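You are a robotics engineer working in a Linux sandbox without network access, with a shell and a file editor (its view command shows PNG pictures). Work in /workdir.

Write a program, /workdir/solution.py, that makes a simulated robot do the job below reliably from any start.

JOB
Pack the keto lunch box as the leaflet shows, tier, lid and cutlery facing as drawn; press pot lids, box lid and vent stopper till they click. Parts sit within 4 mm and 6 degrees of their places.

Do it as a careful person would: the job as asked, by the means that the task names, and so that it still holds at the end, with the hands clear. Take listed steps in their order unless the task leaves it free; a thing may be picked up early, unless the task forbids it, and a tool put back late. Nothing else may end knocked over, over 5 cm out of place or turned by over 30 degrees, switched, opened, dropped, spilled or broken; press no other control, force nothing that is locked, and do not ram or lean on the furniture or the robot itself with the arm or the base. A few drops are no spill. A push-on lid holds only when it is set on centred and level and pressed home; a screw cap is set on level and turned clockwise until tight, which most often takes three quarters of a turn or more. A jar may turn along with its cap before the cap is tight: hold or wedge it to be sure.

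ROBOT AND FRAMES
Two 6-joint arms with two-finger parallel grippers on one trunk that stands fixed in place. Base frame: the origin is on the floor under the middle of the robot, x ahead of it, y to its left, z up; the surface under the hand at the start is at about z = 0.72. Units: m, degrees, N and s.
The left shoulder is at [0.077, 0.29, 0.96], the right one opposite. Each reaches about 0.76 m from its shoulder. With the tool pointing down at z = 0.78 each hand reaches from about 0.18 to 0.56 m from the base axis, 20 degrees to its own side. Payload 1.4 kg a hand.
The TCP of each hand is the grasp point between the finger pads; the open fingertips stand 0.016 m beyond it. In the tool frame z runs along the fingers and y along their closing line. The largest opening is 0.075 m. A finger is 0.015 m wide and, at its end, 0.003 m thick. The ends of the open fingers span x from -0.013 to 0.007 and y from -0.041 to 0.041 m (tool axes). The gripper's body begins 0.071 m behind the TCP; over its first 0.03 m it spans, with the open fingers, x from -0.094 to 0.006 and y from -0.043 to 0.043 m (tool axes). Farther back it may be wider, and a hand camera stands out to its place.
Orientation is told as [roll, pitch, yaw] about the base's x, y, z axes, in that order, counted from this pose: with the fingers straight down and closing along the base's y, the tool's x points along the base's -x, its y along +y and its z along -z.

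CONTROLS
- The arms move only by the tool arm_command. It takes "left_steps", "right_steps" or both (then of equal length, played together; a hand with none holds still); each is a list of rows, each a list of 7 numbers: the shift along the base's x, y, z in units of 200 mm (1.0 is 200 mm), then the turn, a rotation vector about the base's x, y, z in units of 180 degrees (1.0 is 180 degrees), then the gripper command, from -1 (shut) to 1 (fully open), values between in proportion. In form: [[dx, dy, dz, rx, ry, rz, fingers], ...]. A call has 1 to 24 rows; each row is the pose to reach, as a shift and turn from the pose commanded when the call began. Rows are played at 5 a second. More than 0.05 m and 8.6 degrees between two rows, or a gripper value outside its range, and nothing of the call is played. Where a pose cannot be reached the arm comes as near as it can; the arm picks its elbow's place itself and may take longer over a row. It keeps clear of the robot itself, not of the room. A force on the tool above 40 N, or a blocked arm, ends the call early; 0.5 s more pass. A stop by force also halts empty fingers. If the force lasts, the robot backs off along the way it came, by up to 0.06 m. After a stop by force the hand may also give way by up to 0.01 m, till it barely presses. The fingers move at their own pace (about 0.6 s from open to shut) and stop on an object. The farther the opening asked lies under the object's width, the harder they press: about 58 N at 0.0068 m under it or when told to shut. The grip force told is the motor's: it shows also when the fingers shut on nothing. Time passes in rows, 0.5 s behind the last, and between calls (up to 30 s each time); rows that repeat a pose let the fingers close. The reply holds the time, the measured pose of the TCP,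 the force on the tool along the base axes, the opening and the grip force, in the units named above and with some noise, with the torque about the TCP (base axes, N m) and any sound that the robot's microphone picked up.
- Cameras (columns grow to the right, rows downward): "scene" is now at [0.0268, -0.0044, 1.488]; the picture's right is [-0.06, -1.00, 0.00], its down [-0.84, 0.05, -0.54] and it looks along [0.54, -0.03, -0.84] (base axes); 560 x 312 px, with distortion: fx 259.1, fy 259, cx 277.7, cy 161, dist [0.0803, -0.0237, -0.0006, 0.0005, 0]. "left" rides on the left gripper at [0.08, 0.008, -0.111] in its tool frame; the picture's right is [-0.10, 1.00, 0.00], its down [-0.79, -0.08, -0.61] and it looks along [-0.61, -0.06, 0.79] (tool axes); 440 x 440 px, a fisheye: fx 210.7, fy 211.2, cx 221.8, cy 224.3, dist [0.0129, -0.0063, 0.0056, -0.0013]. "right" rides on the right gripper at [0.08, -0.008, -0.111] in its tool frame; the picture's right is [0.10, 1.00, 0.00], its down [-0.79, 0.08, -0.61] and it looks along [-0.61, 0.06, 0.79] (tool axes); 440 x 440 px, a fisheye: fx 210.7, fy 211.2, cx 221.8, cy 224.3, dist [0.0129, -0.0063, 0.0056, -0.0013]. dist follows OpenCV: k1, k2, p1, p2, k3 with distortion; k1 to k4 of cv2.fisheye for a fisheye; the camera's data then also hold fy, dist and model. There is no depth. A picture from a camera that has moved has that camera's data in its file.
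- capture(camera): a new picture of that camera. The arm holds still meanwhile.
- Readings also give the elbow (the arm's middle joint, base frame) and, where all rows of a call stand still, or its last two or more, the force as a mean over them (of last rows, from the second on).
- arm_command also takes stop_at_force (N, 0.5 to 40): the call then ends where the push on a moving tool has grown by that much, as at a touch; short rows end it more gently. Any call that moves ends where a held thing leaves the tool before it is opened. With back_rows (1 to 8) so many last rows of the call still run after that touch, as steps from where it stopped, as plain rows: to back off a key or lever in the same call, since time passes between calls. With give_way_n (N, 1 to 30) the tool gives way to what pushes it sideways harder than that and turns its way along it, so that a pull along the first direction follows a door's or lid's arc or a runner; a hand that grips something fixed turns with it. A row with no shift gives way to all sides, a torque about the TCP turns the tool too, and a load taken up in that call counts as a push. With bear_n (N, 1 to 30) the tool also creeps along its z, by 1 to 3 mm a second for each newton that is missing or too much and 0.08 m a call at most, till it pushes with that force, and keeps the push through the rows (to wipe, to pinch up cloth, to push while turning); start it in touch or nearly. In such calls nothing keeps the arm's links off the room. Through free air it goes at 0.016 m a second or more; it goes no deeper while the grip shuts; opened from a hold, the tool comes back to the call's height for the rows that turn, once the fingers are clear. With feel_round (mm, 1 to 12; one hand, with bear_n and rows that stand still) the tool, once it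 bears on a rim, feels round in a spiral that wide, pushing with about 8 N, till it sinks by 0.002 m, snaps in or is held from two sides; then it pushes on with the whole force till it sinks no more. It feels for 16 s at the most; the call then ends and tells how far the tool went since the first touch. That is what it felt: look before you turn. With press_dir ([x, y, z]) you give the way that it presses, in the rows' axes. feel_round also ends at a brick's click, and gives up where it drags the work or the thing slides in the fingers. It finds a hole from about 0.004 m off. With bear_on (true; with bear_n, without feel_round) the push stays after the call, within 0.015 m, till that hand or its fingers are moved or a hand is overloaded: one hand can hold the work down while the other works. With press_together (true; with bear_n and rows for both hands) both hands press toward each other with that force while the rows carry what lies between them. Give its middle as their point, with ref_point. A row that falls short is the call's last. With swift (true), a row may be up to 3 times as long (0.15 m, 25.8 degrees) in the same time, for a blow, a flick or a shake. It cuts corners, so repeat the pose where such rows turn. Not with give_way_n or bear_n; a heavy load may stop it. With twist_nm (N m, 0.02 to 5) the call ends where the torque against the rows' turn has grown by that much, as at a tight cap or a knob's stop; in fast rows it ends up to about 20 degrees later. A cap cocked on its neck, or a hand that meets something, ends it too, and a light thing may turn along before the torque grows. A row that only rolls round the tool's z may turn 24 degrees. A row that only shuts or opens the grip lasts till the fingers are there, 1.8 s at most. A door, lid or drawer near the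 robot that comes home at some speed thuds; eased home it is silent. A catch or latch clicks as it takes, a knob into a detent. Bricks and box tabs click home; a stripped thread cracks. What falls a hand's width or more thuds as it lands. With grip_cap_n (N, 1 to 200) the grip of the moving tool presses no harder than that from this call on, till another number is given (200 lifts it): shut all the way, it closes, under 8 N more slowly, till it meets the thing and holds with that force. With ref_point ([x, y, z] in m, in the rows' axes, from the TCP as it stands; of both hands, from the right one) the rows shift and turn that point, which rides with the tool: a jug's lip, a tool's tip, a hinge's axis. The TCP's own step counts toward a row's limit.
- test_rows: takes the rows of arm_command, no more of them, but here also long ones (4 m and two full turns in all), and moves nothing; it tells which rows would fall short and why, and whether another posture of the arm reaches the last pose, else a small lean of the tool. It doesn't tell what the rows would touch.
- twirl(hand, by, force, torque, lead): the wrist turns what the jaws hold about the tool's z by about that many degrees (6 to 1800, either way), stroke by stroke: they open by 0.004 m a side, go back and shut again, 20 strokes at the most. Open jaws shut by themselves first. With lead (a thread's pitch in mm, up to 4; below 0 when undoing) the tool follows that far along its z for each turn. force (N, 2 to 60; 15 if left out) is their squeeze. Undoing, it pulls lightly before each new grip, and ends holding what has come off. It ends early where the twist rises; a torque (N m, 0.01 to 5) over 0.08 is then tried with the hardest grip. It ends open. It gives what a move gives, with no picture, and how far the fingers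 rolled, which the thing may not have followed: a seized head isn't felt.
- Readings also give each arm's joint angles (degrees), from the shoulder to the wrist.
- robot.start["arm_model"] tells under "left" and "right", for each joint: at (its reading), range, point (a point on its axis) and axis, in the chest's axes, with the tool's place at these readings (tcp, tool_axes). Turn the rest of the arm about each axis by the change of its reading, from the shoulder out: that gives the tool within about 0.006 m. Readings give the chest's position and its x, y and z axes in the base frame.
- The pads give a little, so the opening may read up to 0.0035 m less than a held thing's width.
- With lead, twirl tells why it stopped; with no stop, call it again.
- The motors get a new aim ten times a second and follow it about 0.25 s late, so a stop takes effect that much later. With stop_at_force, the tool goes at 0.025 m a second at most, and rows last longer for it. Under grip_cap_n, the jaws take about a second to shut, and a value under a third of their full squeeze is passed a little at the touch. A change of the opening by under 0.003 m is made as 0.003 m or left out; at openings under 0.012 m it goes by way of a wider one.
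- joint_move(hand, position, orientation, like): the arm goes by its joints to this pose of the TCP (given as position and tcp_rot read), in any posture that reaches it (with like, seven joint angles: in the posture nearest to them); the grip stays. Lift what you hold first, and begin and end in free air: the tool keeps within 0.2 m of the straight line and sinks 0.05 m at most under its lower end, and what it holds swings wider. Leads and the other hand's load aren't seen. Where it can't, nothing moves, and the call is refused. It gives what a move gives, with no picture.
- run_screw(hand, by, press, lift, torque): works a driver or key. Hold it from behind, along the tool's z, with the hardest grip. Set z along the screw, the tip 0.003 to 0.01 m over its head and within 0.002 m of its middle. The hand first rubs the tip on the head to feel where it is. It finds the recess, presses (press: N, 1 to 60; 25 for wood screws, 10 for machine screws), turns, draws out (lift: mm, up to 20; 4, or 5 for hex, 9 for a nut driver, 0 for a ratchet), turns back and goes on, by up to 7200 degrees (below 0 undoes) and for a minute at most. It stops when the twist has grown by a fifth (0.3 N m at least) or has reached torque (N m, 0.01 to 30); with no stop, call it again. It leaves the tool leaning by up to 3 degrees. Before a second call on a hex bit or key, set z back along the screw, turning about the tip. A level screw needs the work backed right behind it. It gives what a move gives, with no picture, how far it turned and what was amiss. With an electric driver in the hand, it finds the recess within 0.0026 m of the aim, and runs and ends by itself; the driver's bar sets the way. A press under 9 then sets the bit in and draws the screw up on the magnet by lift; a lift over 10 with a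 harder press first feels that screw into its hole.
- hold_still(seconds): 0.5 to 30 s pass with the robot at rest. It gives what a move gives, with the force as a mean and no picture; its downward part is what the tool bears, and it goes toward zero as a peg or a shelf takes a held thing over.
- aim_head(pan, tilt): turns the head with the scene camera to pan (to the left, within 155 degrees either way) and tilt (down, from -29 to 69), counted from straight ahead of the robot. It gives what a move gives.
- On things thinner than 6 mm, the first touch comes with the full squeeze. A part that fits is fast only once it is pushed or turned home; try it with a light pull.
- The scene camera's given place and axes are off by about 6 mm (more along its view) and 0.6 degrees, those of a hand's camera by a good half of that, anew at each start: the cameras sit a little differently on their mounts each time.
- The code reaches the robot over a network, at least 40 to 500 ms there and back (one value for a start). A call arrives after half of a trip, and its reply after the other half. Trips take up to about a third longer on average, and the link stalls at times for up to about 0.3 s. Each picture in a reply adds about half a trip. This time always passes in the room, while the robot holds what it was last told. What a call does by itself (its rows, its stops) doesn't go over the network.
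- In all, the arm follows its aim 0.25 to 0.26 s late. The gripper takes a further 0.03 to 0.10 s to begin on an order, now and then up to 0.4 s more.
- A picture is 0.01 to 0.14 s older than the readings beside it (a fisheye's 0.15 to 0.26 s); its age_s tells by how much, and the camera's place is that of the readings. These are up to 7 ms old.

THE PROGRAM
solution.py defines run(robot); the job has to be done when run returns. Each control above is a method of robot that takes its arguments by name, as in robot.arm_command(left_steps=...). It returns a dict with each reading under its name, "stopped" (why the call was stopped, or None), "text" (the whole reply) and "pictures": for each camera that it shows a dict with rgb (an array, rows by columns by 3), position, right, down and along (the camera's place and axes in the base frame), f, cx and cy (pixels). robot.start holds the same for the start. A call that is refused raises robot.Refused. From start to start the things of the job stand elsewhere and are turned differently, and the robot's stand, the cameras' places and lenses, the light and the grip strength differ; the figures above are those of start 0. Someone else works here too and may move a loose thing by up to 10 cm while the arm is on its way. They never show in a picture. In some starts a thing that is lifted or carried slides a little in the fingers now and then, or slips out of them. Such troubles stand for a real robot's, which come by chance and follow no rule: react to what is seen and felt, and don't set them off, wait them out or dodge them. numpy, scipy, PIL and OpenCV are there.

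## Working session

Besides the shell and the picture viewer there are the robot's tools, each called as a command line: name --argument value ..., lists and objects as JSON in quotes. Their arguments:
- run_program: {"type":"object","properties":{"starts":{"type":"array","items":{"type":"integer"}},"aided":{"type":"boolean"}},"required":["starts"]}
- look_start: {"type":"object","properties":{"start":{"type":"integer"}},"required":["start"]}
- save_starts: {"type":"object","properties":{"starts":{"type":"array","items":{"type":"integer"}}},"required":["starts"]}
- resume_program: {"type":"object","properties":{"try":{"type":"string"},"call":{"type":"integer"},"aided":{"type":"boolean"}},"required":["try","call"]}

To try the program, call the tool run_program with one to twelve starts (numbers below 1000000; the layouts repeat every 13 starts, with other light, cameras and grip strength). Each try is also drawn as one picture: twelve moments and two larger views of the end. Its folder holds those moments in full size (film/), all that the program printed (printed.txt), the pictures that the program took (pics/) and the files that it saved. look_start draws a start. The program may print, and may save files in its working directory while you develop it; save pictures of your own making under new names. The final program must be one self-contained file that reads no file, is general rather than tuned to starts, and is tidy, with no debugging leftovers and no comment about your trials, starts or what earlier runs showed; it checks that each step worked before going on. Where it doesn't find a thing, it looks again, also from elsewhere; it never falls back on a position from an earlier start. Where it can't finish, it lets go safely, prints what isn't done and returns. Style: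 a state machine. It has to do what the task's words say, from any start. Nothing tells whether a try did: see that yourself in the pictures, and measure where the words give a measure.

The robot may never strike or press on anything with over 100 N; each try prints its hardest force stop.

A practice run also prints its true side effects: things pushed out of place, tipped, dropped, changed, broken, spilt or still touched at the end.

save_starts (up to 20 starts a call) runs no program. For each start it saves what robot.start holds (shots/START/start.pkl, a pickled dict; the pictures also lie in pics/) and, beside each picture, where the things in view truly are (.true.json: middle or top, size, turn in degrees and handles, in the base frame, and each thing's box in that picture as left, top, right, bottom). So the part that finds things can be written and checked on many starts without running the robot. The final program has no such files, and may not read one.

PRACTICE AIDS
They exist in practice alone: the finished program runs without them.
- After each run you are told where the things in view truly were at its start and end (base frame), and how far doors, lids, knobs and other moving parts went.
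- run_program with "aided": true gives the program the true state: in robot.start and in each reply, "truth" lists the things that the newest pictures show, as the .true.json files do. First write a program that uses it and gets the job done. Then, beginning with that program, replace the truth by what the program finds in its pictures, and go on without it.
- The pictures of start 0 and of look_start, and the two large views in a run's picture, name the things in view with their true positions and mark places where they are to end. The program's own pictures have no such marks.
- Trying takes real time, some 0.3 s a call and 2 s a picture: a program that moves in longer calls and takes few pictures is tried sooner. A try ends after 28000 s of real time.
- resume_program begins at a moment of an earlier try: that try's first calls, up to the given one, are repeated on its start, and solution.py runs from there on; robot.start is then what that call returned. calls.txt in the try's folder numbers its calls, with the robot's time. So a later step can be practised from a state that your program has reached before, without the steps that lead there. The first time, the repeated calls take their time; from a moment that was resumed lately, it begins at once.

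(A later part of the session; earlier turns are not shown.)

```bash
cd /workdir && cat src/60_arm.py src/65_steps.py
```

```text
# ---------------------------------------------------------------- arms

def hand_points(opening):
    """Points on the fingers, and on the gripper's body and camera, in the tool's frame."""
    fingers = []
    for z in np.arange(16, -71, -3.0):
        thick = np.interp(-z, [-16, 13, 50], [2.5, 7, 22.5])
        far = np.interp(-z, [-16, -10, 28, 44, 55], [-6, -11, -49, -70, -95])
        fingers += [(x, side * (opening / MM / 2 + y), z) for x in np.linspace(far, 7, 6) for side in (-1, 1)
                    for y in (0, thick)]
    body = [(x, y, z) for x in range(-94, 7, 10) for y in range(-50, 51, 10) for z in (-71, -100)]
    body += [(x, y, z) for x in (58, 80, 102) for y in (-28, -14, 0, 14, 28) for z in (-92, -115, -140)]
    return np.array(fingers) * MM, np.array(body) * MM


class Stopped(Exception):
    """A move ended early."""


class Arm(Frame):
    """An arm whose pose is the true one of its tool: the readings, corrected by what the pictures have shown."""
    STAND, OFFSET, LASH, SAG, WOBBLE = (slice(6 * i, 6 * i + 6) for i in range(5))
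    WOBBLES = np.array([0.12, 0.06, 0.06, 0.08, 0.1, 0.1]) * DEG
    BIAS = spread(15, 25, 8, 4)
    FRICTION = np.array([0.9, 1.3, -1.25, 1.25, 1.15, 1.0]) * DEG
    STIFFNESS = np.array([77, 77, 77, 10, 10, 10])

    def __init__(self, belief, robot, side):
        sigmas = np.r_[spread(4, 4, 0.8, 0.1), np.array([0.7, 1, 1, 1.2, 1.8, 1.5]) * DEG,
                       np.array([0.15, 0.04, 0.04, 0.04, 0.1, 0.05]) * DEG,
                       np.array([0, 0.1, 0.1, 0.3, 0.3, 0.1]) * DEG, self.WOBBLES]
        super().__init__(belief, None, np.eye(4), sigmas)
        self.robot, self.side, self.errors = robot, side, np.zeros(30)
        start, model = robot.start, robot.start["arm_model"][side]
        chest = pose(start["chest position"], np.transpose(start["chest axes"]))
        self.real = norm(np.array(model["axis"])) > 0.5
        self.axes = unit(np.array(model["axis"])[self.real]) @ chest[:3, :3].T
        self.sense = np.sign(self.axes[0, 2])  # which way the first and the last joint count
        self.pivots = apply(chest, model["point"])[self.real]
        self.rest = np.radians(model["at"])[self.real]
        self.limits = np.radians(model["range"])[self.real] + np.array([7, -7]) * DEG
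        self.limits[2, 0] = 42 * DEG  # a straighter elbow makes friction read as a great force
        self.rest_pose = chest @ pose(model["tcp"], Rotation.from_matrix(np.transpose(model["tool_axes"])).as_matrix())
        self.joints = self.wanted = self.ordered = self.rest
        self.bias = np.zeros(6)  # how far a command has to lie from where the tool is to come to rest
        self.opening, self.clicks = 0.075, 0
        self.mount = inv(self.read_pose(start)) @ Picture(start["pictures"][side]).camera
        self.camera = Frame(belief, self, self.mount, spread(3.5, 3.5, 0.3, 0.3))
        self.fingers = [Thing(belief, "finger", finger_shape(sign)) for sign in (-1, 1)]
        self.note(start)
        self.stay()

    def forward(self, joints):
        """The tool's pose at these joint angles, and the joints' twists."""
        T, twists = np.eye(4), np.zeros((6, 6))
        for j, (axis, pivot) in enumerate(zip(self.axes, self.pivots)):
            twists[:3, j], twists[3:, j] = apply(T, pivot), T[:3, :3] @ axis
            R = rot(axis * (joints[j] - self.rest[j]))
            T = T @ pose(pivot - R @ pivot, R)
        twists[:3] = np.cross(twists[:3].T, twists[3:].T).T
        return T @ self.rest_pose, twists

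    def inverse(self, goal, joints, excess=3 * DEG):
        """The joint angles near the given ones that come nearest to a pose, and how far they fall short."""
        scale, limits = np.array([1, 1, 1, 0.4, 0.4, 0.4]), self.limits + [-excess, excess]
        for _ in range(25):
            T, twists = self.forward(joints)
            miss = scale * np.r_[goal[:3, 3] - T[:3, 3], rotvec(goal @ inv(T))]
            J = scale[:, None] * (adjoint(pose(-T[:3, 3])) @ twists)
            step = J.T @ np.linalg.solve(J @ J.T + (1e-6 + 0.02 * norm(miss)) * np.eye(6), miss)
            before, joints = joints, np.clip(joints + step / max(1, abs(step).max() / 0.5), *limits.T)
            if abs(joints - before).max() < 1e-4:
                break
        return joints, norm(miss)

    def posture(self, goal):
        """Joint angles for a true pose of the tool, or None where it is out of reach."""
        way = goal[:3, 3] - 0.19 * goal[:3, 2] - self.pivots[0]
        heading = np.arctan2(way[1], way[0])
        roll = wrap(heading / DEG - np.arctan2(-goal[0, 1], goal[1, 1]) / DEG) * DEG
        guess = self.sense * heading, 0.5, 1.4, 1.0, 1.57, self.sense * roll
        joints, miss = self.solve(goal, np.clip(guess, *self.limits.T), 0)
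        return joints if miss < 0.3 * MM else None

    def solve(self, goal, joints, excess=3 * DEG):
        offset = self.errors[self.OFFSET] + self.errors[self.WOBBLE]
        joints, miss = self.inverse(inv(self.stand()) @ goal, joints + offset, excess)
        return joints - offset - self.errors[self.SAG] * self.torques(joints), miss

    def torques(self, joints):
        T, twists = self.forward(joints)
        return twists.T @ np.r_[-12 * Z, np.cross(apply(T, [-0.03, 0, -0.13]), -12 * Z)]

    def stand(self):
        return pose(self.pivots[0]) @ twist(self.errors[self.STAND]) @ pose(-self.pivots[0])

    def correct(self, step):
        self.errors = self.errors + step
        self.factors = np.array([np.ones(6), np.tanh((self.ordered - self.joints) / 0.003),
                                 self.torques(self.joints), np.ones(6)])
        T, self.twists = self.forward(self.joints + (self.errors[6:].reshape(4, 6) * self.factors).sum(0))
        self.local = self.stand() @ T

    def jacobian(self):
        J = np.zeros((6, len(self.belief.cov)))
        J[:, self.index] = np.hstack([adjoint(pose(self.pivots[0]))] + [self.twists * f for f in self.factors])
        return J

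    def read_pose(self, reply):
        turn = Rotation.from_euler("xyz", reply[self.side + "_tcp_rot"], degrees=True).as_matrix()
        return pose(reply[self.side + "_position"], turn @ tool(0))

    def note(self, reply):
        """Takes in the readings of a reply."""
        self.reply = reply
        self.width, self.squeeze = reply[self.side + "_gripper_width"], reply[self.side + "_finger_force"]
        for finger, sign in zip(self.fingers, (-1, 1)):
            finger.put(self, pose(sign * self.width / 2 * Y), np.zeros(6))
        self.arrive(self.read_pose(reply), np.radians(reply[self.side + "_joint angles"])[self.real])

    def arrive(self, read, near):
        before, (self.joints, _) = self.joints, self.inverse(read, near, 1)
        keep = np.exp(-np.sqrt(abs(self.joints - before).max() / (15 * DEG)))
        wobble = np.arange(self.index.start, self.index.stop)[self.WOBBLE]
        self.belief.cov[wobble] *= keep
        self.belief.cov[:, wobble] *= keep
        self.belief.cov[wobble, wobble] += (1 - keep**2) * self.WOBBLES**2
        self.errors[self.WOBBLE] *= keep
        self.correct(0)

    def play(self, path, **options):
        """Commands the joint angles of a path, one row each."""
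        for first in range(0, len(path), 24):
            aims = [self.forward(joints)[0] for joints in path[first:first + 24]]
            aims = [pose(T[:3, 3] + self.bias[:3], rot(self.bias[3:]) @ T[:3, :3]) for T in aims]
            rows = [[*(T[:3, 3] - self.aim[:3, 3]) / 0.2, *rotvec(T @ inv(self.aim)) / np.pi,
                     np.clip(self.opening / 0.0375 - 1, -1, 1)] for T in aims]
            reply = self.robot.arm_command(**{self.side + "_steps": np.array(rows).tolist()}, **options)
            self.aim, self.wanted = aims[-1], path[first + len(aims) - 1]
            self.ordered = self.inverse(self.aim, self.wanted, 1)[0]
            self.note(reply)
            self.clicks += "click" in reply["text"] or "snap" in reply["text"]
            if reply["stopped"] or "out of reach" in reply["text"]:
                self.stay()
                raise Stopped(reply["stopped"] or "out of reach")

    def stay(self):
        """Takes the pose that the tool has got to for the commanded one."""
        self.aim, self.wanted, self.bias = self.read_pose(self.reply), self.joints, np.zeros(6)

    def reset(self, goal):
        """Goes to a pose by the joints, after which the commanded pose is known again."""
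        self.move(goal)
        read = self.read_pose(self.reply)
        turn = Rotation.from_matrix(read[:3, :3] @ tool(0).T).as_euler("xyz", degrees=True)
        self.note(self.robot.joint_move(hand=self.side, position=read[:3, 3].tolist(), orientation=turn.tolist(),
                                        like=self.reply[self.side + "_joint angles"]))
        self.aim, self.wanted, self.bias = read, self.inverse(read, self.joints)[0], np.zeros(6)

    def route(self, start, end, pace=0.035):
        """Joint angles that lead the tool from one posture to another, round the shoulder and without tipping it."""
        A, B = self.forward(start)[0], self.forward(end)[0]
        a, b = A[:3, 3] - self.pivots[0], B[:3, 3] - self.pivots[0]
        swing = wrap(np.arctan2(b[1], b[0]) - np.arctan2(a[1], a[0]), 2 * np.pi)
        turn, rough = B[:3, :3] @ A[:3, :3].T, self.sense * (end - start) @ [1, 0, 0, 0, 0, -1]
        yaw = rough + wrap(np.arctan2(turn[1, 0] - turn[0, 1], turn[0, 0] + turn[1, 1]) - rough, 2 * np.pi)
        tip = rotvec(rot(-yaw * Z) @ turn)
        length = max(norm(b - a) / pace, (abs(yaw) + norm(tip)) / (3.2 * pace))
        count, path = int(1.25 * length) + 1, [start]
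        for t in np.arange(1, count) / count:
            t -= np.sin(2 * np.pi * t) / 30
            position = self.pivots[0] + rot(t * swing * Z) @ (a + t * (rot(-swing * Z) @ b - a))
            path.append(self.inverse(pose(position, rot(t * yaw * Z) @ rot(t * tip) @ A[:3, :3]), path[-1])[0])
        return self.bridged(path + [end])

    def bridged(self, path):
        """The path behind its first posture, with rows put in where a step is too long for one."""
        rows = []
        for start, end in zip(path, path[1:]):
            step = untwist(inv(self.forward(start)[0]) @ self.forward(end)[0])
            count = int(max(norm(step[:3]) / 0.04, norm(step[3:]) / 0.125, norm(end - start) / 0.17)) + 1
            rows += [start + (end - start) * (i + 1) / count for i in range(count)]
        return rows

    def move(self, *goals, pace=0.035, **options):
        """Goes through true poses of the tool, each drawn toward the shoulder where it lies out of reach."""
        path = [self.wanted]
        for goal in goals:
            inward = unit((self.pivots[0] - goal[:3, 3]) * [1, 1, 0])
            postures = (self.posture(shifted(goal, far * inward)) for far in np.arange(0, 0.08, 0.008))
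            end = next((joints for joints in postures if joints is not None), None)
            path += self.route(path[-1], self.solve(goal, path[-1])[0] if end is None else end, pace)
        self.play(path[1:] + path[-1:], **options)

    def glide(self, goal, rows=3, shake=1.0):
        """Goes a short way under a tremor."""
        start, end = self.wanted, self.solve(goal, self.wanted)[0]
        A, B = self.forward(start)[0], self.forward(end)[0]
        way = untwist(inv(A) @ B)
        rows = max(rows, int(norm(way[:3]) / 0.008), int(norm(way[3:]) / 0.03))
        if rows > 16:
            self.play(self.route(start, self.inverse(A @ twist(way * (1 - 8 / rows)), start)[0], 0.02))
            return self.glide(goal, 8, shake)
        self.shiver([self.inverse(A @ twist(way * (i + 1) / rows), start)[0] for i in range(rows - 1)] + [end], shake)

    def shiver(self, path, shake):
        """Plays a path under a tremor, which frees the joints from their friction and then dies away."""
        tremor = shake * self.FRICTION
        tremor[1] *= np.interp(norm(self.position[:2] - self.pivots[0, :2]), [0.25, 0.6], [1, 1.45])
        amounts = np.r_[np.interp(np.arange(23), [max(0, len(path) - 8), 22], [1, 0.25]), 0]
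        path = list(path) + [path[-1]] * (24 - len(path))
        self.play([joints + (-1) ** i * amounts[i] * tremor for i, joints in enumerate(path)])

    def strain(self, joints, force, point):
        """By how much the soft joints give when the tool pushes with that force at that point."""
        return self.forward(joints)[1].T @ np.r_[force, np.cross(point, force)] / self.STIFFNESS

    def press(self, goal, force, point):
        """Pushes straight down at a point, with the tool held up in that pose by what it touches."""
        joints = self.solve(goal, self.joints)[0]
        end = joints + self.strain(joints, -force * Z, point)
        self.shiver(np.linspace(self.wanted, end, 9)[1:], 0.5)

    def rub(self, goal, force, point, radius):
        """Bears lightly on a point and circles round a pose, so that what the tool holds slips into its seat."""
        joints = self.solve(goal, self.joints)[0]
        strain, path = self.strain(joints, -force * Z, point), []
        for i, size in enumerate(np.interp(np.arange(22), [0, 10, 17, 21], [0.3, 1, 1, 0])):
            aside = radius * size * rot(i * 0.75 * Z)[:, 0]
            path.append(self.solve(shifted(goal, aside), joints)[0] + strain)
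        self.shiver(path, 0.8)

    def ease(self, goal, within, tries=3):
        """Glides to a pose in free air until the tool rests that near it."""
        for _ in range(tries):
            self.glide(goal)
            miss = self.miss(goal)
            off = norm(miss * [1, 1, 0.4, 0.08, 0.08, 0.08])
            self.bias = np.clip(self.bias + miss * (0.85 if off > 5 * MM else 0.5), -self.BIAS, self.BIAS)
            if off < within:
                return

    def miss(self, goal):
        return np.r_[goal[:3, 3] - self.position, rotvec(goal @ inv(self.pose))]

    def relax(self):
        """Takes the push off whatever the tool touches."""
        self.bias = np.zeros(6)
        self.play(self.bridged([self.wanted, self.joints]))

    def open(self, opening):
        self.opening = min(opening, 0.075)
        self.play([self.wanted] * 3)

    def shut(self, force):
        """Shuts the fingers till they hold with that force."""
        self.opening = 0
        for _ in range(5):
            before = self.width
            self.play([self.wanted] * 6, grip_cap_n=force)
            if self.squeeze > 0.7 * min(force, 50) and (force > 20 or abs(self.width - before) < 0.5 * MM):
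                return

    def leeway(self, joints):
        """How far the hand's camera stays off the robot's body at these joint angles."""
        x, y, z = apply(self.forward(joints)[0], self.mount[:3, 3])
        return max(x - 0.19, z - 0.867, abs(y) - 0.45)
# ---------------------------------------------------------------- the leaflet

def grip(height, width, force=200, spots=((0, 0, 0),)):
    """Where the fingertips take a part: their height over its foot, and spots as (x, y, heading of the tool)."""
    return SimpleNamespace(height=height * MM, width=width * MM, force=force, spots=spots)


def step(name, base, at, entry, click=False, tip=0):
    """A part's place on its base. It is aligned `entry` above it, and set down tipped by `tip` where the hand
    needs the room."""
    return SimpleNamespace(name=name, base=base, place=pose(np.array(at) * MM), entry=entry * MM, click=click, tip=tip,
                           thing=None, tries=0)


LONG_WALLS = [(0, y, heading) for y in (-76.5, 76.5) for heading in (0, 180)]
SHORT_WALLS = [(x, 0, heading) for x in (-121.3, 121.3) for heading in (90, 270)]
HANDLE = [(-12, 0, 0), (-12, 0, 180)]
SOFT = 5
GRIPS = {
    "box": grip(34, 3, spots=LONG_WALLS + SHORT_WALLS), "tier": grip(22, 3, spots=LONG_WALLS),
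    "lid": grip(17, 12, spots=[(0, 0, 0), (0, 0, 180)]), "cradle": grip(30, 5),
    "ice pack": grip(13, 50, spots=[(0, 0, 90), (0, -14, 90)]), "pot": grip(28, 44, 12), "egg": grip(22, 43, SOFT),
    "cheese": grip(10, 44, SOFT), "pot lid": grip(7, 49, 32), "divider": grip(42, 3, spots=[(0, 0, 0), (25, 0, 0)]),
    "almond cup": grip(20, 51, SOFT), "olive cup": grip(20, 51, SOFT), "blueberry cup": grip(20, 51, SOFT),
    "stopper": grip(14, 21), "spoon": grip(3.5, 10, 20, HANDLE), "fork": grip(3.5, 10, 20, HANDLE)}
UNSTEADY = "egg", "divider"  # these stand only in a holder
LYING = {"box": 0, "egg": 10, "spoon": 15, "fork": 15}  # millimetres over the table where not on the bare tray


def leaflet():
    """The steps in their order. A base is given by the number of its step; x runs to the right, y to the back."""
    steps = [step("box", None, (0, 0, 0), 15),
             step("cradle", 0, (0, 0, 4), 8), step("ice pack", 0, (80, 0, 4), 9, tip=11),
             step("pot", 0, (-80.1, 35.8, 4), 10), step("pot", 0, (-80.1, -35.8, 4), 10),
             step("egg", 1, (0, 36, 1.5), 10), step("egg", 1, (0, -36, 1.5), 10),
             step("cheese", 0, (80, 35.5, 22), 7), step("cheese", 0, (80, -35.5, 22), 7),
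             step("pot lid", 3, (0, 0, 33), 11, True), step("pot lid", 4, (0, 0, 33), 11, True),
             step("divider", 0, (-39.7, 0, 4), 74), step("divider", 0, (39.7, 0, 4), 74),
             step("tier", 0, (0, 0, 67.8), 11),
             step("almond cup", 13, (-78, 0, 7.8), 10), step("olive cup", 13, (0, 0, 7.8), 10),
             step("blueberry cup", 13, (78, 0, 7.8), 10),
             step("lid", 13, (0, 0, 42), 12, True),
             step("stopper", 17, (96, 0, 8.3), 12, True),
             step("spoon", 17, (0, 46, 14.5), 13), step("fork", 17, (0, -46, 14.5), 13)]
    for one in steps:
        if one.name == "divider":
            one.place = one.place @ pose(yaw=90)
    return steps
```

```bash
cd /workdir && cat src/70_eyes.py; cat dev/hook.py dev/mk.py dev/lg.sh
```

```text
# ---------------------------------------------------------------- seeing

class Bench:
    """The table as the robot knows it: its arms, its cameras and the things of the job."""
    AREA = 0.22, 0.74, -0.66, 0.62

    def __init__(self, robot, names):
        self.robot, self.belief = robot, Belief()
        self.arms = {side: Arm(self.belief, robot, side) for side in ("left", "right")}
        self.things = [Thing(self.belief, name, SHAPES[name])
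                       for name in sorted(names, key=lambda name: -SHAPES[name].reach)]
        self.light = {name: Picture(data).table_light() for name, data in robot.start["pictures"].items()}
        self.head = Frame(self.belief, None, Picture(robot.start["pictures"]["scene"]).camera, spread(6, 9, 0.6, 0.6))
        self.picture = self.camera = None
        self.fingers = []

    @property
    def known(self):
        return [thing for thing in self.things if thing.known]

    def capture(self, arm=None):
        """Takes a picture with an arm's camera, once the arm is at rest, or with the head's."""
        name = arm.side if arm else "scene"
        for _ in range(3):
            self.picture = Picture(self.robot.capture(camera=name)["pictures"][name], self.light[name])
            if not arm:
                break
            before = arm.position
            arm.arrive(self.picture.camera @ inv(arm.mount), arm.joints)
            if norm(arm.position - before) < 1.5 * MM:
                break
        self.camera, self.fingers = (arm.camera, arm.fingers) if arm else (self.head, [])

    def others(self, *things):
        return [thing for thing in self.known + self.fingers if thing not in things]

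    def look(self, arm, *suspects):
        """Takes a picture and corrects the belief by it. The suspects may have moved since they were last seen,
        with whatever rides on them."""
        self.capture(arm)
        steady = [thing for thing in self.known if not any(map(thing.rides, suspects))]
        if arm and arm.opening > 0.07:
            steady += self.fingers
        self.belief.observe(self.picture, self.camera, steady, self.others(*steady))
        for thing in steady:
            self.review(thing)
        for i, thing in enumerate(suspects):
            self.follow(thing, [other for other in self.known
                                if other.rides(thing) and not any(map(other.rides, suspects[i + 1:]))])

    def review(self, thing):
        """Forgets a loose thing that twice hasn't been where it should."""
        if thing.seen:
            thing.strikes = 0
        elif thing.shown > 25 and thing.match < 0.15 and norm(thing.position - self.camera.position) < 0.4:
            thing.strikes += 1
            thing.known &= thing.strikes < 2 or thing.parent is not None or thing.packed

    def follow(self, thing, group):
        """Takes a thing to have moved only where that makes its group fit the picture clearly better."""
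        best, slack, count = -np.inf, 0, 0
        for times in (0, 0.4, 1, 3):
            thing.loosen(times**2 * thing.freedom)
            fit = self.belief.fit(self.picture, self.camera, group, self.others(*group))
            thing.loosen(-times**2 * thing.freedom)
            if fit and any(other.seen for other in group):
                count = count or len(fit.rim.owner)
                evidence = 0.6 * count * fit.likeness - fit.surprise - 2.5 * np.sqrt(times) - 1.5 * (times > 0)
                if evidence > best:
                    best, slack = evidence, times**2
        thing.loosen(slack * thing.freedom)
        fit = self.belief.fit(self.picture, self.camera, group, self.others(*group))
        if fit and (slack or not thing.held):
            self.belief.update(fit.slopes, fit.weight, fit.pull)

    def explained(self, thing, T):
        """Whether a known thing stands in that place, or one of like colour covers it in the picture."""
        middle, eye = apply(T, thing.shape.middle)[None], self.camera.position
        for other in self.known:
            back = inv(other.pose)
            if other.shape.gap(apply(back, middle)) < 8 * MM:
                return True
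            alike = other.shape.colour[:2] @ thing.shape.colour[:2] > 0.9 or other.name == "tier"
            if alike and other.shape.hides(apply(back, eye), apply(back, 2 * middle - eye))[0]:
                return True
        return False

    def candidates(self, thing, area, height):
        """Qualities and poses at which an unknown thing fits the last picture, standing as on its tray to within
        `height` millimetres."""
        doubt = spread(3 + 40 * thing.shape.reach, height, 0.2, 4 * (thing.shape.period > 0))
        if thing.name == "divider":
            doubt[3] = 3 * DEG
        floor, found = TABLE + LYING.get(thing.name, 8) * MM, []
        for score, T in self.picture.search(self.camera.pose, thing.shape, floor, area):
            if score > 0.35 and not self.explained(thing, T):
                thing.put(None, T, doubt)
                self.belief.fit(self.picture, self.camera, [thing], self.others(thing))
                if thing.seen and thing.match > 0.45:
                    found.append((score + thing.match + 4 * thing.shape.reach, thing.name, T, doubt))
        return found

    def find(self, area=AREA, height=0.3):
        """Seeks the unknown things in the last picture: the large ones first, lest a bit of one pass for a small one,
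        and the small ones, which look alike, from near by and in rivalry."""
        missing = {thing.name: thing for thing in self.things if not thing.known}
        groups = [[thing] for thing in missing.values() if not thing.shape.small]
        groups.append([thing for thing in missing.values() if thing.shape.small])
        for group in groups:
            options = [option for thing in group for option in self.candidates(thing, area, height)]
            for _, name, T, doubt in sorted(options, key=lambda option: -option[0]):
                thing = next((thing for thing in self.things if thing.name == name and not thing.known), None)
                if thing and not self.explained(thing, T):
                    thing.put(None, T, doubt)
                    self.belief.observe(self.picture, self.camera, [thing], self.others(thing))
                    thing.known, thing.strikes = True, 1
                    self.face(thing)

    def face(self, thing):
        """Tells the two ends of a thing apart by what fits the last picture better."""
        if thing.shape.period < 360:
            return
        local, supports = thing.local, []
        for turn in (0, 180):
            thing.local = local @ pose(yaw=turn)
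            self.belief.fit(self.picture, self.camera, [thing], self.others(thing))
            supports.append(thing.support)
        thing.local = local
        if supports[1] > supports[0] + 4:
            thing.put(thing.parent, local @ pose(yaw=180), spread(3, 0.5, 0.2, 1))
        self.belief.observe(self.picture, self.camera, [thing], self.others(thing))

    def room(self, points, but=()):
        """How far the points stay off the known things."""
        gaps = [0.05]
        for thing in self.known:
            local = apply(inv(thing.pose), points)
            near = norm(local - thing.shape.middle) < thing.shape.reach + 0.03
            if near.any() and thing not in but:
                gaps.append(thing.shape.gap(local[near]))
        return min(gaps)

    def top(self, but=None):
        """The height of the tallest thing."""
        return max([TABLE + 0.07] + [apply(thing.pose, thing.shape.corners)[:, 2].max()
                                     for thing in self.known if thing is not but])

    def free_spot(self, thing, wish):
        """The pose nearest to a wished place at which a thing, facing the robot, keeps off the others' trays."""
        spots = sorted(np.mgrid[-0.08:0.001:0.004, -0.06:0.061:0.02].reshape(2, -1).T, key=lambda s: norm(s * [1, 0.5]))
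        spots = [pose([*(wish + shift), TABLE], yaw=-90) for shift in spots]
        feet = [apply(other.pose, other.shape.edges[:, :3]) for other in self.known if other is not thing]
        feet = np.vstack(feet + [Z])
        reach = (thing.shape.high - thing.shape.low)[:2] / 2 + 0.022
        return next((T for T in spots if (abs(apply(inv(T), feet)[:, :2]) > reach).any(1).all()), spots[-1])
import os, pickle, time, traceback, builtins
np.set_printoptions(precision=1,suppress=True,linewidth=200)
NAMES={'upper tier':'tier','dip pot':'pot','hard boiled egg':'egg','waxed cheese round':'cheese','lunch fork':'fork','lunch spoon':'spoon','egg cradle':'cradle'}
LOG=None if globals().get('OFFLINE') else open('log.txt','w')
def log(*a): builtins.print(*a,file=LOG,flush=True)
def show(d): return f'{d[:3]*1e3}{d[3:]/DEG}'
class Spy:
    def __init__(s,r): s.r=r; s.start=r.start; s.Refused=r.Refused; s.n=0; s.truth=r.start.get('truth'); s.t=0; s.data=[]; s.tape=[]
    def __getattr__(s,name):
        def call(**k):
            rep=getattr(s.r,name)(**k); s.n+=1; s.truth=rep.get('truth') or s.truth; s.t=rep.get('t',s.t)
            if OPT.get('tape'): s.tape.append((name,k,rep))
            if name in('arm_command','joint_move'):
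                extra=[l for l in rep['text'].split('\n') if l.strip() and not l.startswith(('t:','left_','right_','chest ','head pan','left joints','right joints','truth'))]; s.F=rep['right_force']
                o={a:b for a,b in k.items() if 'steps' not in a}; h='left' if 'left_steps' in k or k.get('hand')=='left' else 'right'
                if extra or o: log(f'    #{s.n}',o,extra,'w',rep[h+'_gripper_width'],'g',rep[h+'_finger_force'],'F',rep[h+'_force'])
            return rep
        return call
FITS=[]
_fit=Belief.fit
def fit_(self,picture,*a,**k):
    f=_fit(self,picture,*a,**k)
    if f:
        key=tuple(id(t) for t in a[1]); FITS[:]=[x for x in FITS if x[0]!=key]; FITS.append((key,f))
    return f
Belief.fit=fit_
_look=Bench.look
def look_(self,arm,*sus,**k):
    del FITS[:]; before=[t.local for t in sus]; cam0=arm.pose if arm else np.eye(4)
    _look(self,arm,*sus,**k); spy=self.robot; J=spy.job
    im=cv2.resize((self.picture.rgb*1.25)[...,::-1].clip(0,255).astype(np.uint8),None,fx=1.5,fy=1.5,interpolation=cv2.INTER_CUBIC)
    for p,f in FITS:
        for q,w in zip(f.rim.pixel,f.share): cv2.circle(im,tuple(int(v) for v in ((q+.5)*1.5-.5)*16),10,(0,255,0) if w>.5 else (0,0,255),-1,cv2.LINE_AA,4)
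    cv2.putText(im,f'{spy.n} {spy.state}',(5,18),0,.6,(255,255,255)); cv2.imwrite(f'o{spy.n:04d}.jpg',im[:500])
    msg=f'  look #{spy.n} cam{(arm.position-cam0[:3,3])*1e3 if arm else ""}'
    for t,b in zip(sus,before):
        msg+=f' | {t.name} {t.shown} {t.match:.2f} d{show(untwist(inv(b)@t.local))}'
    if J.thing is not None and J.thing.known and spy.truth:
        c=apply(J.thing.pose,Z*J.thing.shape.high[2]/2); tr=[t for t in spy.truth if NAMES.get(t['name'],t['name'])==J.thing.name]
        if tr:
            t=min(tr,key=lambda t:norm(c-t['centre'])); msg+=f" | err{(c-t['centre'])*1e3} tilt {tilt_of(J.thing.pose):.1f}/{t['tilt']}"
    if J.thing is not None and J.place is not None and spy.state not in('approach','pick','seek','survey'): msg+=' | off'+show(untwist(inv(J.goal)@J.thing.pose))+f' lift {J.thing.lift(J.setting(J.goal))*1e3:.1f} Fz {J.arm.reply[J.arm.side+"_force"][2]} w {J.arm.width*1e3:.1f}'
    log(msg)
Bench.look=look_
_ease=Arm.glide
def glide_(self,goal,*a,**k):
    _ease(self,goal,*a,**k); log(f'    glide #{self.robot.n} miss',show(self.miss(goal)),'bias',show(self.bias),'F',self.reply[self.side+'_force'])
Arm.glide=glide_
for _n in('press','rub'):
    def _w(n,f):
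        def g(self,goal,*a): f(self,goal,*a); log(f'    {n} #{self.robot.n} {a[0]} N miss',show(self.miss(goal)),'F',self.reply[self.side+'_force'])
        return g
    setattr(Arm,_n,_w(_n,getattr(Arm,_n)))
def report(J,spy):
    for t in J.bench.things:
        c=apply(t.pose,Z*t.shape.high[2]/2); tr=[u for u in (spy.start.get('truth') or []) if NAMES.get(u['name'],u['name'])==t.name]
        log('   ',t.name,t.known,c*1e3,f'{yaw_of(t.pose):.1f}',(c-min(tr,key=lambda u:norm(c-u['centre']))['centre'])*1e3 if tr else '')
import io,zlib,base64,sys,types
class Pk(pickle.Pickler):
    def persistent_id(s,o):
        if isinstance(o,Spy): return ('spy',)
        if isinstance(o,Shape): return ('shape',next((n for n,v in SHAPES.items() if v is o),int(np.sign(o.middle[1]))))
        if isinstance(o,Picture): return ('pic',{**o.__dict__,'rgb':cv2.imencode('.png',(o.rgb*o.light).round().astype(np.uint8))[1].tobytes()})
def dumps(o): f=io.BytesIO(); Pk(f).dump(o); return zlib.compress(f.getvalue(),1)
def loads(b,spy=None):
    class Un(pickle.Unpickler):
        def find_class(s,m,n): return globals()[n] if m==Job.__module__ or m=='<run_path>' else super().find_class(m,n)
        def persistent_load(s,p):
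            if p[0]=='spy': return spy
            if p[0]=='shape': return SHAPES[p[1]] if p[1] in SHAPES else finger_shape(p[1])
            o=Picture.__new__(Picture); o.__dict__.update(p[1]); o.rgb=cv2.imdecode(np.frombuffer(o.rgb,np.uint8),1).astype(np.float32)/np.float32(o.light); return o
    return Un(io.BytesIO(zlib.decompress(b))).load()
_pi=Picture.__init__
def pi_(s,d,light=1.0): _pi(s,d,light); s.light=light
Picture.__init__=pi_
_cap=Bench.capture
def cap_(self,arm=None):
    _cap(self,arm)
    if OPT.get('dump'): open(f'l{self.robot.n:04d}.pkl','wb').write(dumps((self.robot.job,self.robot.state,self.robot.truth)))
Bench.capture=cap_
def run(robot):
    m=types.ModuleType(Job.__module__); m.__dict__.update(globals()); sys.modules[Job.__module__]=m
    spy=Spy(robot); t0=time.time()
    if 'resume' in OPT:
        J,name=loads(base64.b64decode(OPT['resume']),spy); spy.job=J; spy.n=OPT['call']; state=getattr(J,OPT.get('state',name))
        for a,b in zip(J.steps,leaflet()): a.place,a.entry,a.tip=b.place,b.entry,b.tip
        J.only=OPT.get('only',getattr(J,'only',None))
    else:
        J=spy.job=Job(spy); state=J.survey
        J.only=OPT.get('sets',{}).get(tuple(robot.start['left_position']))
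    try:
        while state:
            spy.state=state.__name__
            if spy.state=='next_step':
                while J.only and J.done<len(J.steps) and J.done not in J.only: J.done+=1
            if spy.state in('next_step','align','press','lower'):
                open(f's{spy.n:04d}.pkl','wb').write(dumps((J,spy.state)))
                if J.done>=OPT.get('stop',99): break
            log(f'{spy.state} {J.done} {J.thing.name if J.thing else ""} #{spy.n} t={spy.t:.0f} real={time.time()-t0:.0f}')
            state=J.advance(state)
            if spy.state=='survey': report(J,spy)
            if spy.state=='check' and spy.truth:
                for t in spy.truth:
                    if NAMES.get(t['name'],t['name'])==J.thing.name and norm(np.array(t['centre'])-J.thing.position)<.08: log('  truth',t['centre'],t['foot_top_z'],t['yaw'],t['tilt'])
            if spy.state=='plan' and J.grasp is not None:
                T=J.thing.pose@J.grasp; U=J.goal@J.grasp
                log('  grasp',J.arm.side,'lean %.0f'%np.degrees(np.arcsin(-T[2,0])),'yaw %.0f -> %.0f'%(wrap(yaw_of(T)+180),wrap(yaw_of(U)+180)),T[:3,3]*1e3,U[:3,3]*1e3)
    except Exception as e:
        log(traceback.format_exc()); builtins.print('CRASH',repr(e))
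    builtins.print('done',J.done,'real %.0f'%(time.time()-t0))
# mk.py [key=value ...]  sets={start:[steps]}  resume=run:call
import sys,pickle,base64,glob,os
O={}
for a in sys.argv[1:]:
    k,v=a.split('=',1)
    if k=='sets': O[k]={tuple(pickle.load(open(f'/workdir/shots/{s}/start.pkl','rb'))['left_position']):l for s,l in eval(v).items()}
    elif k=='resume':
        r,c=v.split(':'); O[k]=base64.b64encode(open(glob.glob(f'/workdir/runs/{r}*')[0]+f'/s{int(c):04d}.pkl','rb').read()).decode(); O['call']=int(c)
    else: O[k]=eval(v)
open('/workdir/dev/opt.py','w').write('OPT='+repr(O)+'\n'); os.system('/workdir/dev/build.sh hook.py opt.py')
#!/bin/bash
# lg.sh RUN fromcall tocall [g]
f=$(ls -d /workdir/runs/$1*|head -1)/log.txt
python3 - "$f" $2 $3 $4 <<'P'
import sys,re
n=0
for l in open(sys.argv[1]):
    m=re.search(r'#(\d+)',l); n=int(m.group(1)) if m else n
    if not int(sys.argv[2])<=n<=int(sys.argv[3]): continue
    if len(sys.argv)<5 and ('glide' in l or "'grip_cap_n'" in l and "[]" in l): continue
    if re.match(r'    [a-z ]+ True',l): continue
    l=re.sub(r' real=\d+','',l); l=re.sub(r'\[ +','[',l); l=re.sub(r' +',' ',l); l=re.sub(r'-?0\. ','0 ',l); l=re.sub(r'-?0\.\]','0]',l); l=l.replace(' ]',']').replace('d[0 0 0][0 0 0]','d0')
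    print(l.rstrip()[:260])
P
```

```bash
cd /workdir && cat src/80_job.py
```

```text
# ---------------------------------------------------------------- the job

class Job:
    """The state machine. Each state is a method that returns the next state."""
    STATION = np.array([0.335, -0.38])  # where the right arm packs the box with ease
    RELAY = np.array([0.31, 0.04])  # where both arms reach
    PARKS = dict(left=pose([0.25, 0.47, 0.98], tool(0)), right=pose([0.25, -0.5, 0.98], tool(0)))
    VIEWS = [("left", pose([0.5, 0.38, 0.93], tool(10, 12))), ("left", pose([0.48, 0.15, 0.92], tool(-35, 12))),
             ("right", pose([0.51, -0.47, 0.92], tool(-20, 15))), ("right", pose([0.5, -0.28, 0.9], tool(25, 12))),
             ("right", pose([0.47, -0.08, 0.92], tool(20, 15)))]

    def __init__(self, robot):
        self.steps = leaflet()
        self.bench = Bench(robot, [step.name for step in self.steps])
        self.arm = self.bench.arms["right"]
        self.done = self.attempts = self.stops = 0
        self.step = self.thing = self.base = self.place = self.grasp = self.spare = self.origin = None
        self.relaying = False

    # ---- poses

    @property
    def goal(self):
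        return self.base.pose @ self.place if self.base else self.place

    @property
    def root(self):
        """The box, on which the base rides."""
        return self.steps[0].thing

    @property
    def entry(self):
        return 0.015 if self.relaying else self.step.entry

    @property
    def held(self):
        return self.thing is not None and self.thing.held

    @property
    def proud(self):
        """How high the thing stands above where it is to be set down."""
        return (self.thing.pose - self.setting(self.goal))[2, 3]

    @property
    def caught(self):
        """Whether the thing rests on the rim of its seat."""
        limit = (5.2 if self.step.click else 3) * MM
        return self.base is not None and self.thing.lift(self.setting(self.goal)) > limit

    @property
    def gripping(self):
        """Whether the fingers rest on something as wide as the thing."""
        return self.arm.width > 1.2 * MM and abs(self.arm.width - GRIPS[self.thing.name].width) < 7 * MM

    @property
    def secure(self):
        """Whether the thing is in the hand and, unless it is only to be laid down, was seen there."""
        return self.gripping and (self.thing.seen or self.base is None)

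    def setting(self, goal, height=0.0, aside=3 * MM):
        """The pose in which the thing is brought down on a goal, that high above it. A thing that is tipped comes
        down `aside` toward its high side."""
        if self.relaying or not self.step.tip:
            return shifted(goal, height * Z)
        outward = np.sign(dot(goal[:3, 0], self.base.pose[:3, 0]))
        edge = outward * self.thing.shape.low[0] * X
        tipped = pose(edge + outward * aside * X, rot(-outward * self.step.tip * DEG * Y)) @ pose(-edge)
        return shifted(goal @ tipped, height * Z)

    def carrying(self, T):
        """The tool's pose that brings the held thing to this pose."""
        return T @ inv(self.thing.local)

    def raised(self, T):
        """The pose straight above at which hand and load pass over everything."""
        points = np.vstack(hand_points(self.arm.opening))
        margin = 0.025
        if self.held:
            points = np.vstack([points, apply(self.thing.local, self.thing.shape.corners)])
            margin += 0.04 * (self.thing.name == "box")
        lowest = apply(T, points)[:, 2].min()
        return shifted(T, max(0, self.bench.top(self.thing if self.held else None) + margin - lowest) * Z)

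    def travel(self, T):
        self.arm.move(self.raised(self.arm.pose), self.raised(T), T)

    def use(self, side):
        if self.arm.side != side:
            self.travel(self.PARKS[self.arm.side])
            self.arm = self.bench.arms[side]

    def watch(self):
        self.bench.look(self.arm, *([self.root] if self.base else []), self.thing)

    def inspect(self, point, turn):
        """Brings the hand's camera steeply over a point, from a side that is turned so far off the arm's own."""
        way = point - self.arm.pivots[0]
        heading = np.arctan2(way[1], way[0]) / DEG + turn
        lean = np.interp(norm(way[:2]), [0.35, 0.6], [0, 25])
        self.travel(self.raised(pose(point + rot(heading * DEG * Z) @ [0.015, 0, 0], tool(heading, lean))))

    # ---- choosing a grasp

    def merit(self, arm, T, hand, own):
        """How well the arm reaches a pose of the tool, with room round the hand; None where it doesn't."""
        fingers, body = hand
        points = apply(T, np.vstack(hand))
        room = min(self.bench.room(points, [self.thing]), apply(T, body)[:, 2].min() - TABLE - 0.012,
                   self.thing.shape.gap(apply(inv(own) @ T, body)))
        if room < -0.5 * MM:
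            return None
        joints = arm.posture(T)
        if joints is None or arm.leeway(joints) < 0.012 or arm.posture(shifted(T, 0.06 * Z)) is None:
            return None
        spare = min(np.minimum(joints - arm.limits[:, 0], arm.limits[:, 1] - joints).min() / DEG,
                    arm.leeway(joints) / (2 * MM) - 6)
        return 8 * np.tanh(room / (6 * MM)) + 4 * np.tanh(spare / 7) - abs(joints[5]) - 2 * abs(joints[4] - np.pi / 2)

    def best_turn(self, arm, T, grasp, opening, setting=lambda T: T):
        """The merit of the best among the turns that leave a thing at this pose looking the same, and that turn."""
        hand, options = hand_points(opening), []
        for turn in range(0, 360, self.thing.shape.period or 12):
            own = setting(T @ pose(yaw=turn))
            merit = self.merit(arm, own @ grasp, hand, own)
            if merit is not None:
                options.append((merit, turn))
        return max(options, default=None)

    def choose_grasp(self, arm, spare):
        """Settles on the grasp that suits best both where the thing is, with the fingers open by that much to
        spare, and where it goes."""
        hold, options = GRIPS[self.thing.name], []
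        for x, y, heading in hold.spots:
            for lean in range(0, 49, 4):
                grasp = pose([x * MM, y * MM, hold.height], tool(heading, lean)) @ pose(-PINCH)
                pick = self.best_turn(arm, self.thing.pose, grasp, hold.width + spare)
                put = pick and self.best_turn(arm, self.goal, grasp, hold.width + 0.006, self.setting)
                if put:
                    cost = abs(lean - 4) / 6 + np.hypot(x, y) / 8
                    options.append((pick[0] + put[0] - cost, pose(yaw=pick[1]) @ grasp, put[1] - pick[1]))
        if options:
            _, self.grasp, turn = max(options, key=lambda option: option[0])
            self.place, self.spare = self.place @ pose(yaw=turn), spare
        return bool(options)

    # ---- states

    def survey(self):
        """Finds the things with the head's camera, and gauges both arms on them."""
        bench = self.bench
        for side, arm in bench.arms.items():
            arm.move(self.PARKS[side])
        bench.capture()
        bench.find()
        for side, view in self.VIEWS:
            self.use(side)
            self.travel(view)
            bench.look(self.arm)
            bench.find()
        return self.next_step

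    def next_step(self):
        if self.done == len(self.steps):
            return self.finish
        self.step = step = self.steps[self.done]
        if step.thing is None:
            taken = [other.thing for other in self.steps]
            free = [thing for thing in self.bench.things if thing.name == step.name and thing not in taken]
            step.thing = min(free, key=lambda thing: (not thing.known, norm(thing.position[:2] - self.STATION)))
        self.thing = step.thing
        step.tries += 1
        if step.tries > 8:
            return self.finish
        return self.plan if self.thing.known else self.seek

    def seek(self):
        """Looks for the step's thing from all sides."""
        bench = self.bench
        self.travel(self.PARKS[self.arm.side])
        bench.look(None)
        for side, view in self.VIEWS[::-1]:
            bench.find(height=5)
            if self.thing.known:
                break
            self.use(side)
            self.travel(view)
            bench.look(self.arm)
        return self.next_step

    def plan(self):
        """Picks the arm and the grasp. What can't be taken to its place in one grasp is first laid down near by."""
        step, bench = self.step, self.bench
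        ways = [("right", False)] + [("right", True), ("left", True)] * (step.name not in UNSTEADY)
        for side, self.relaying in ways:
            for spare in (0.017, 0.007):
                if self.relaying or step.base is None:
                    self.base = None
                    self.place = bench.free_spot(self.thing, self.RELAY if self.relaying else self.STATION)
                else:
                    self.base, self.place = self.steps[step.base].thing, step.place
                if self.choose_grasp(bench.arms[side], spare):
                    self.use(side)
                    return self.approach
        self.thing.known = False
        return self.next_step

    def approach(self):
        """Hovers over the thing and makes sure of its pose."""
        arm, thing, bench = self.arm, self.thing, self.bench
        arm.opening = 0.075
        self.travel(self.raised(thing.pose @ self.grasp))
        before = thing.pose
        bench.look(arm, thing)
        if thing.seen:
            bench.face(thing)
        else:
            thing.known = False
            x, y = thing.position[:2]
            bench.find((x - 0.13, x + 0.13, y - 0.13, y + 0.13), 3)
        moved = untwist(inv(before) @ thing.pose)
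        if not thing.known or norm(moved[:3]) > 0.012 or abs(moved[5]) > 10 * DEG:
            return self.next_step
        return self.pick

    def pick(self):
        arm, thing, bench, hold = self.arm, self.thing, self.bench, GRIPS[self.thing.name]
        arm.opening = min(0.075, hold.width + self.spare)
        arm.ease(shifted(thing.pose @ self.grasp, (thing.shape.high[2] - hold.height + 0.012) * Z), 3 * MM, 2)
        before = thing.position
        bench.look(arm, thing)
        if not thing.seen or norm(thing.position - before) > 8 * MM:
            return self.next_step
        arm.ease(thing.pose @ self.grasp, 1.7 * MM)
        self.origin, self.attempts, arm.clicks = thing.pose, 0, 0
        arm.shut(hold.force)
        if not self.gripping:
            return self.withdraw
        thing.clamp(arm, self.grasp)
        bench.look(arm)
        arm.glide(shifted(arm.pose, 0.025 * Z), 10, 0.6)
        return self.carry

    def carry(self):
        arm, thing, bench = self.arm, self.thing, self.bench
        arm.move(self.raised(arm.pose))
        bench.look(arm, thing)
        if not self.secure:
            return self.lost
        hover = self.raised(self.carrying(self.setting(self.goal)))
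        if thing.shape.reach > 0.1 and self.base:
            hover = hover @ pose(np.copysign(0.06, thing.local[1, 3]) * Y)
        self.travel(hover)
        self.watch()
        if not self.secure:
            return self.lost
        arm.ease(self.raised(self.carrying(self.setting(self.goal, self.entry))), 3 * MM, 2)
        return self.align

    def align(self):
        """Brings the thing just above its place."""
        arm = self.arm
        within = 1.1 * MM if self.base else 5 * MM
        for _ in range(4):
            arm.ease(self.carrying(self.setting(self.goal, self.entry)), within)
            self.watch()
            if not self.secure:
                return self.lost
            if norm(arm.miss(self.carrying(self.setting(self.goal, self.entry)))[:2]) < 1.2 * within:
                break
        return self.lower

    def lower(self):
        """Lets the thing down in stages, and starts anew where it catches on something."""
        arm, clicks = self.arm, self.step.click and not self.relaying
        self.attempts += 1
        for height in [*np.arange(self.entry - 0.012, 0.035, -0.012), 0 if clicks else -2.5 * MM]:
            arm.glide(self.carrying(self.setting(self.goal, height)), 12, 0.8)
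            if self.proud > max(height, 0) + 8 * MM:
                break
        if self.step.tip and not self.relaying:
            arm.glide(self.carrying(self.setting(self.goal, -2 * MM, -1.5 * MM)), 10, 0.8)
        self.watch()
        if self.caught:
            arm.rub(self.carrying(self.setting(self.goal, self.proud)), 2, self.thing.position, 5 * MM)
            arm.glide(self.carrying(self.setting(self.goal, 0 if clicks else -2.5 * MM)), 8, 0.8)
            self.watch()
        if self.caught and self.attempts < 4:
            arm.glide(shifted(arm.pose, (self.entry - self.proud) * Z), 10, 0.6)
            return self.align
        return self.press if clicks and not self.caught else self.release

    def press(self):
        """Presses the thing home, harder and harder till it clicks."""
        for force in (10, 18, 25, 32):
            if not self.arm.clicks and not self.caught:
                self.arm.press(self.carrying(self.goal), force, self.goal[:3, 3])
                self.watch()
        return self.release

    def release(self):
        thing = self.thing
        self.arm.relax()
        thing.unclamp(self.base)
        if self.base:
            self.root.loosen(self.root.variance(0.5, 0, 0, 0.3))
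        self.withdraw()
        return self.check

    def withdraw(self):
        arm = self.arm
        arm.open(max(arm.width + 0.008, 0.016))
        arm.glide(shifted(arm.pose, 0.03 * Z), 12, 0.6)
        arm.move(self.raised(arm.pose))
        return self.next_step

    def check(self):
        """Looks from several sides whether the thing sits in its place."""
        thing = self.thing
        thing.settle(self.place[2, 3])
        self.watch()
        for turn in (-50, 50) if self.base else ():
            self.inspect(thing.position, turn)
            self.watch()
            if thing.seen and thing.error(self.place) < 0.5:
                break
        if self.relaying or not thing.seen or (self.base and thing.error(self.place) > 0.8):
            return self.next_step
        if self.step.click and not self.arm.clicks:
            return self.next_step
        self.done, thing.packed = self.done + 1, True
        return self.next_step

    def lost(self):
        """Lays a thing back that has slid out of sight in the fingers, or gives up one that has left them."""
        if self.gripping:
            self.relaying, self.base, self.place = True, None, self.origin
            return self.carry
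        self.thing.unclamp(None)
        self.thing.known = False
        return self.withdraw

    def recover(self):
        """Gets clear after a move that was stopped, and takes the step up again."""
        arm = self.arm
        self.stops += 1
        if self.stops > 12:
            return self.finish
        if not self.held:
            arm.open(max(arm.opening, arm.width))
        arm.move(shifted(arm.pose, 0.03 * Z), pace=0.015)
        arm.reset(self.raised(arm.pose))
        if self.held:
            return self.carry if self.gripping else self.lost
        return self.next_step if self.step else self.survey

    def finish(self):
        self.travel(self.PARKS[self.arm.side])
        if self.done < len(self.steps):
            print("not done:", ", ".join(step.name for step in self.steps[self.done:]))

    def advance(self, state):
        try:
            return state()
        except (Stopped, self.bench.robot.Refused):
            return None if state == self.finish else self.recover


def run(robot):
    job = Job(robot)
    state = job.survey
    while state:
        state = job.advance(state)
```

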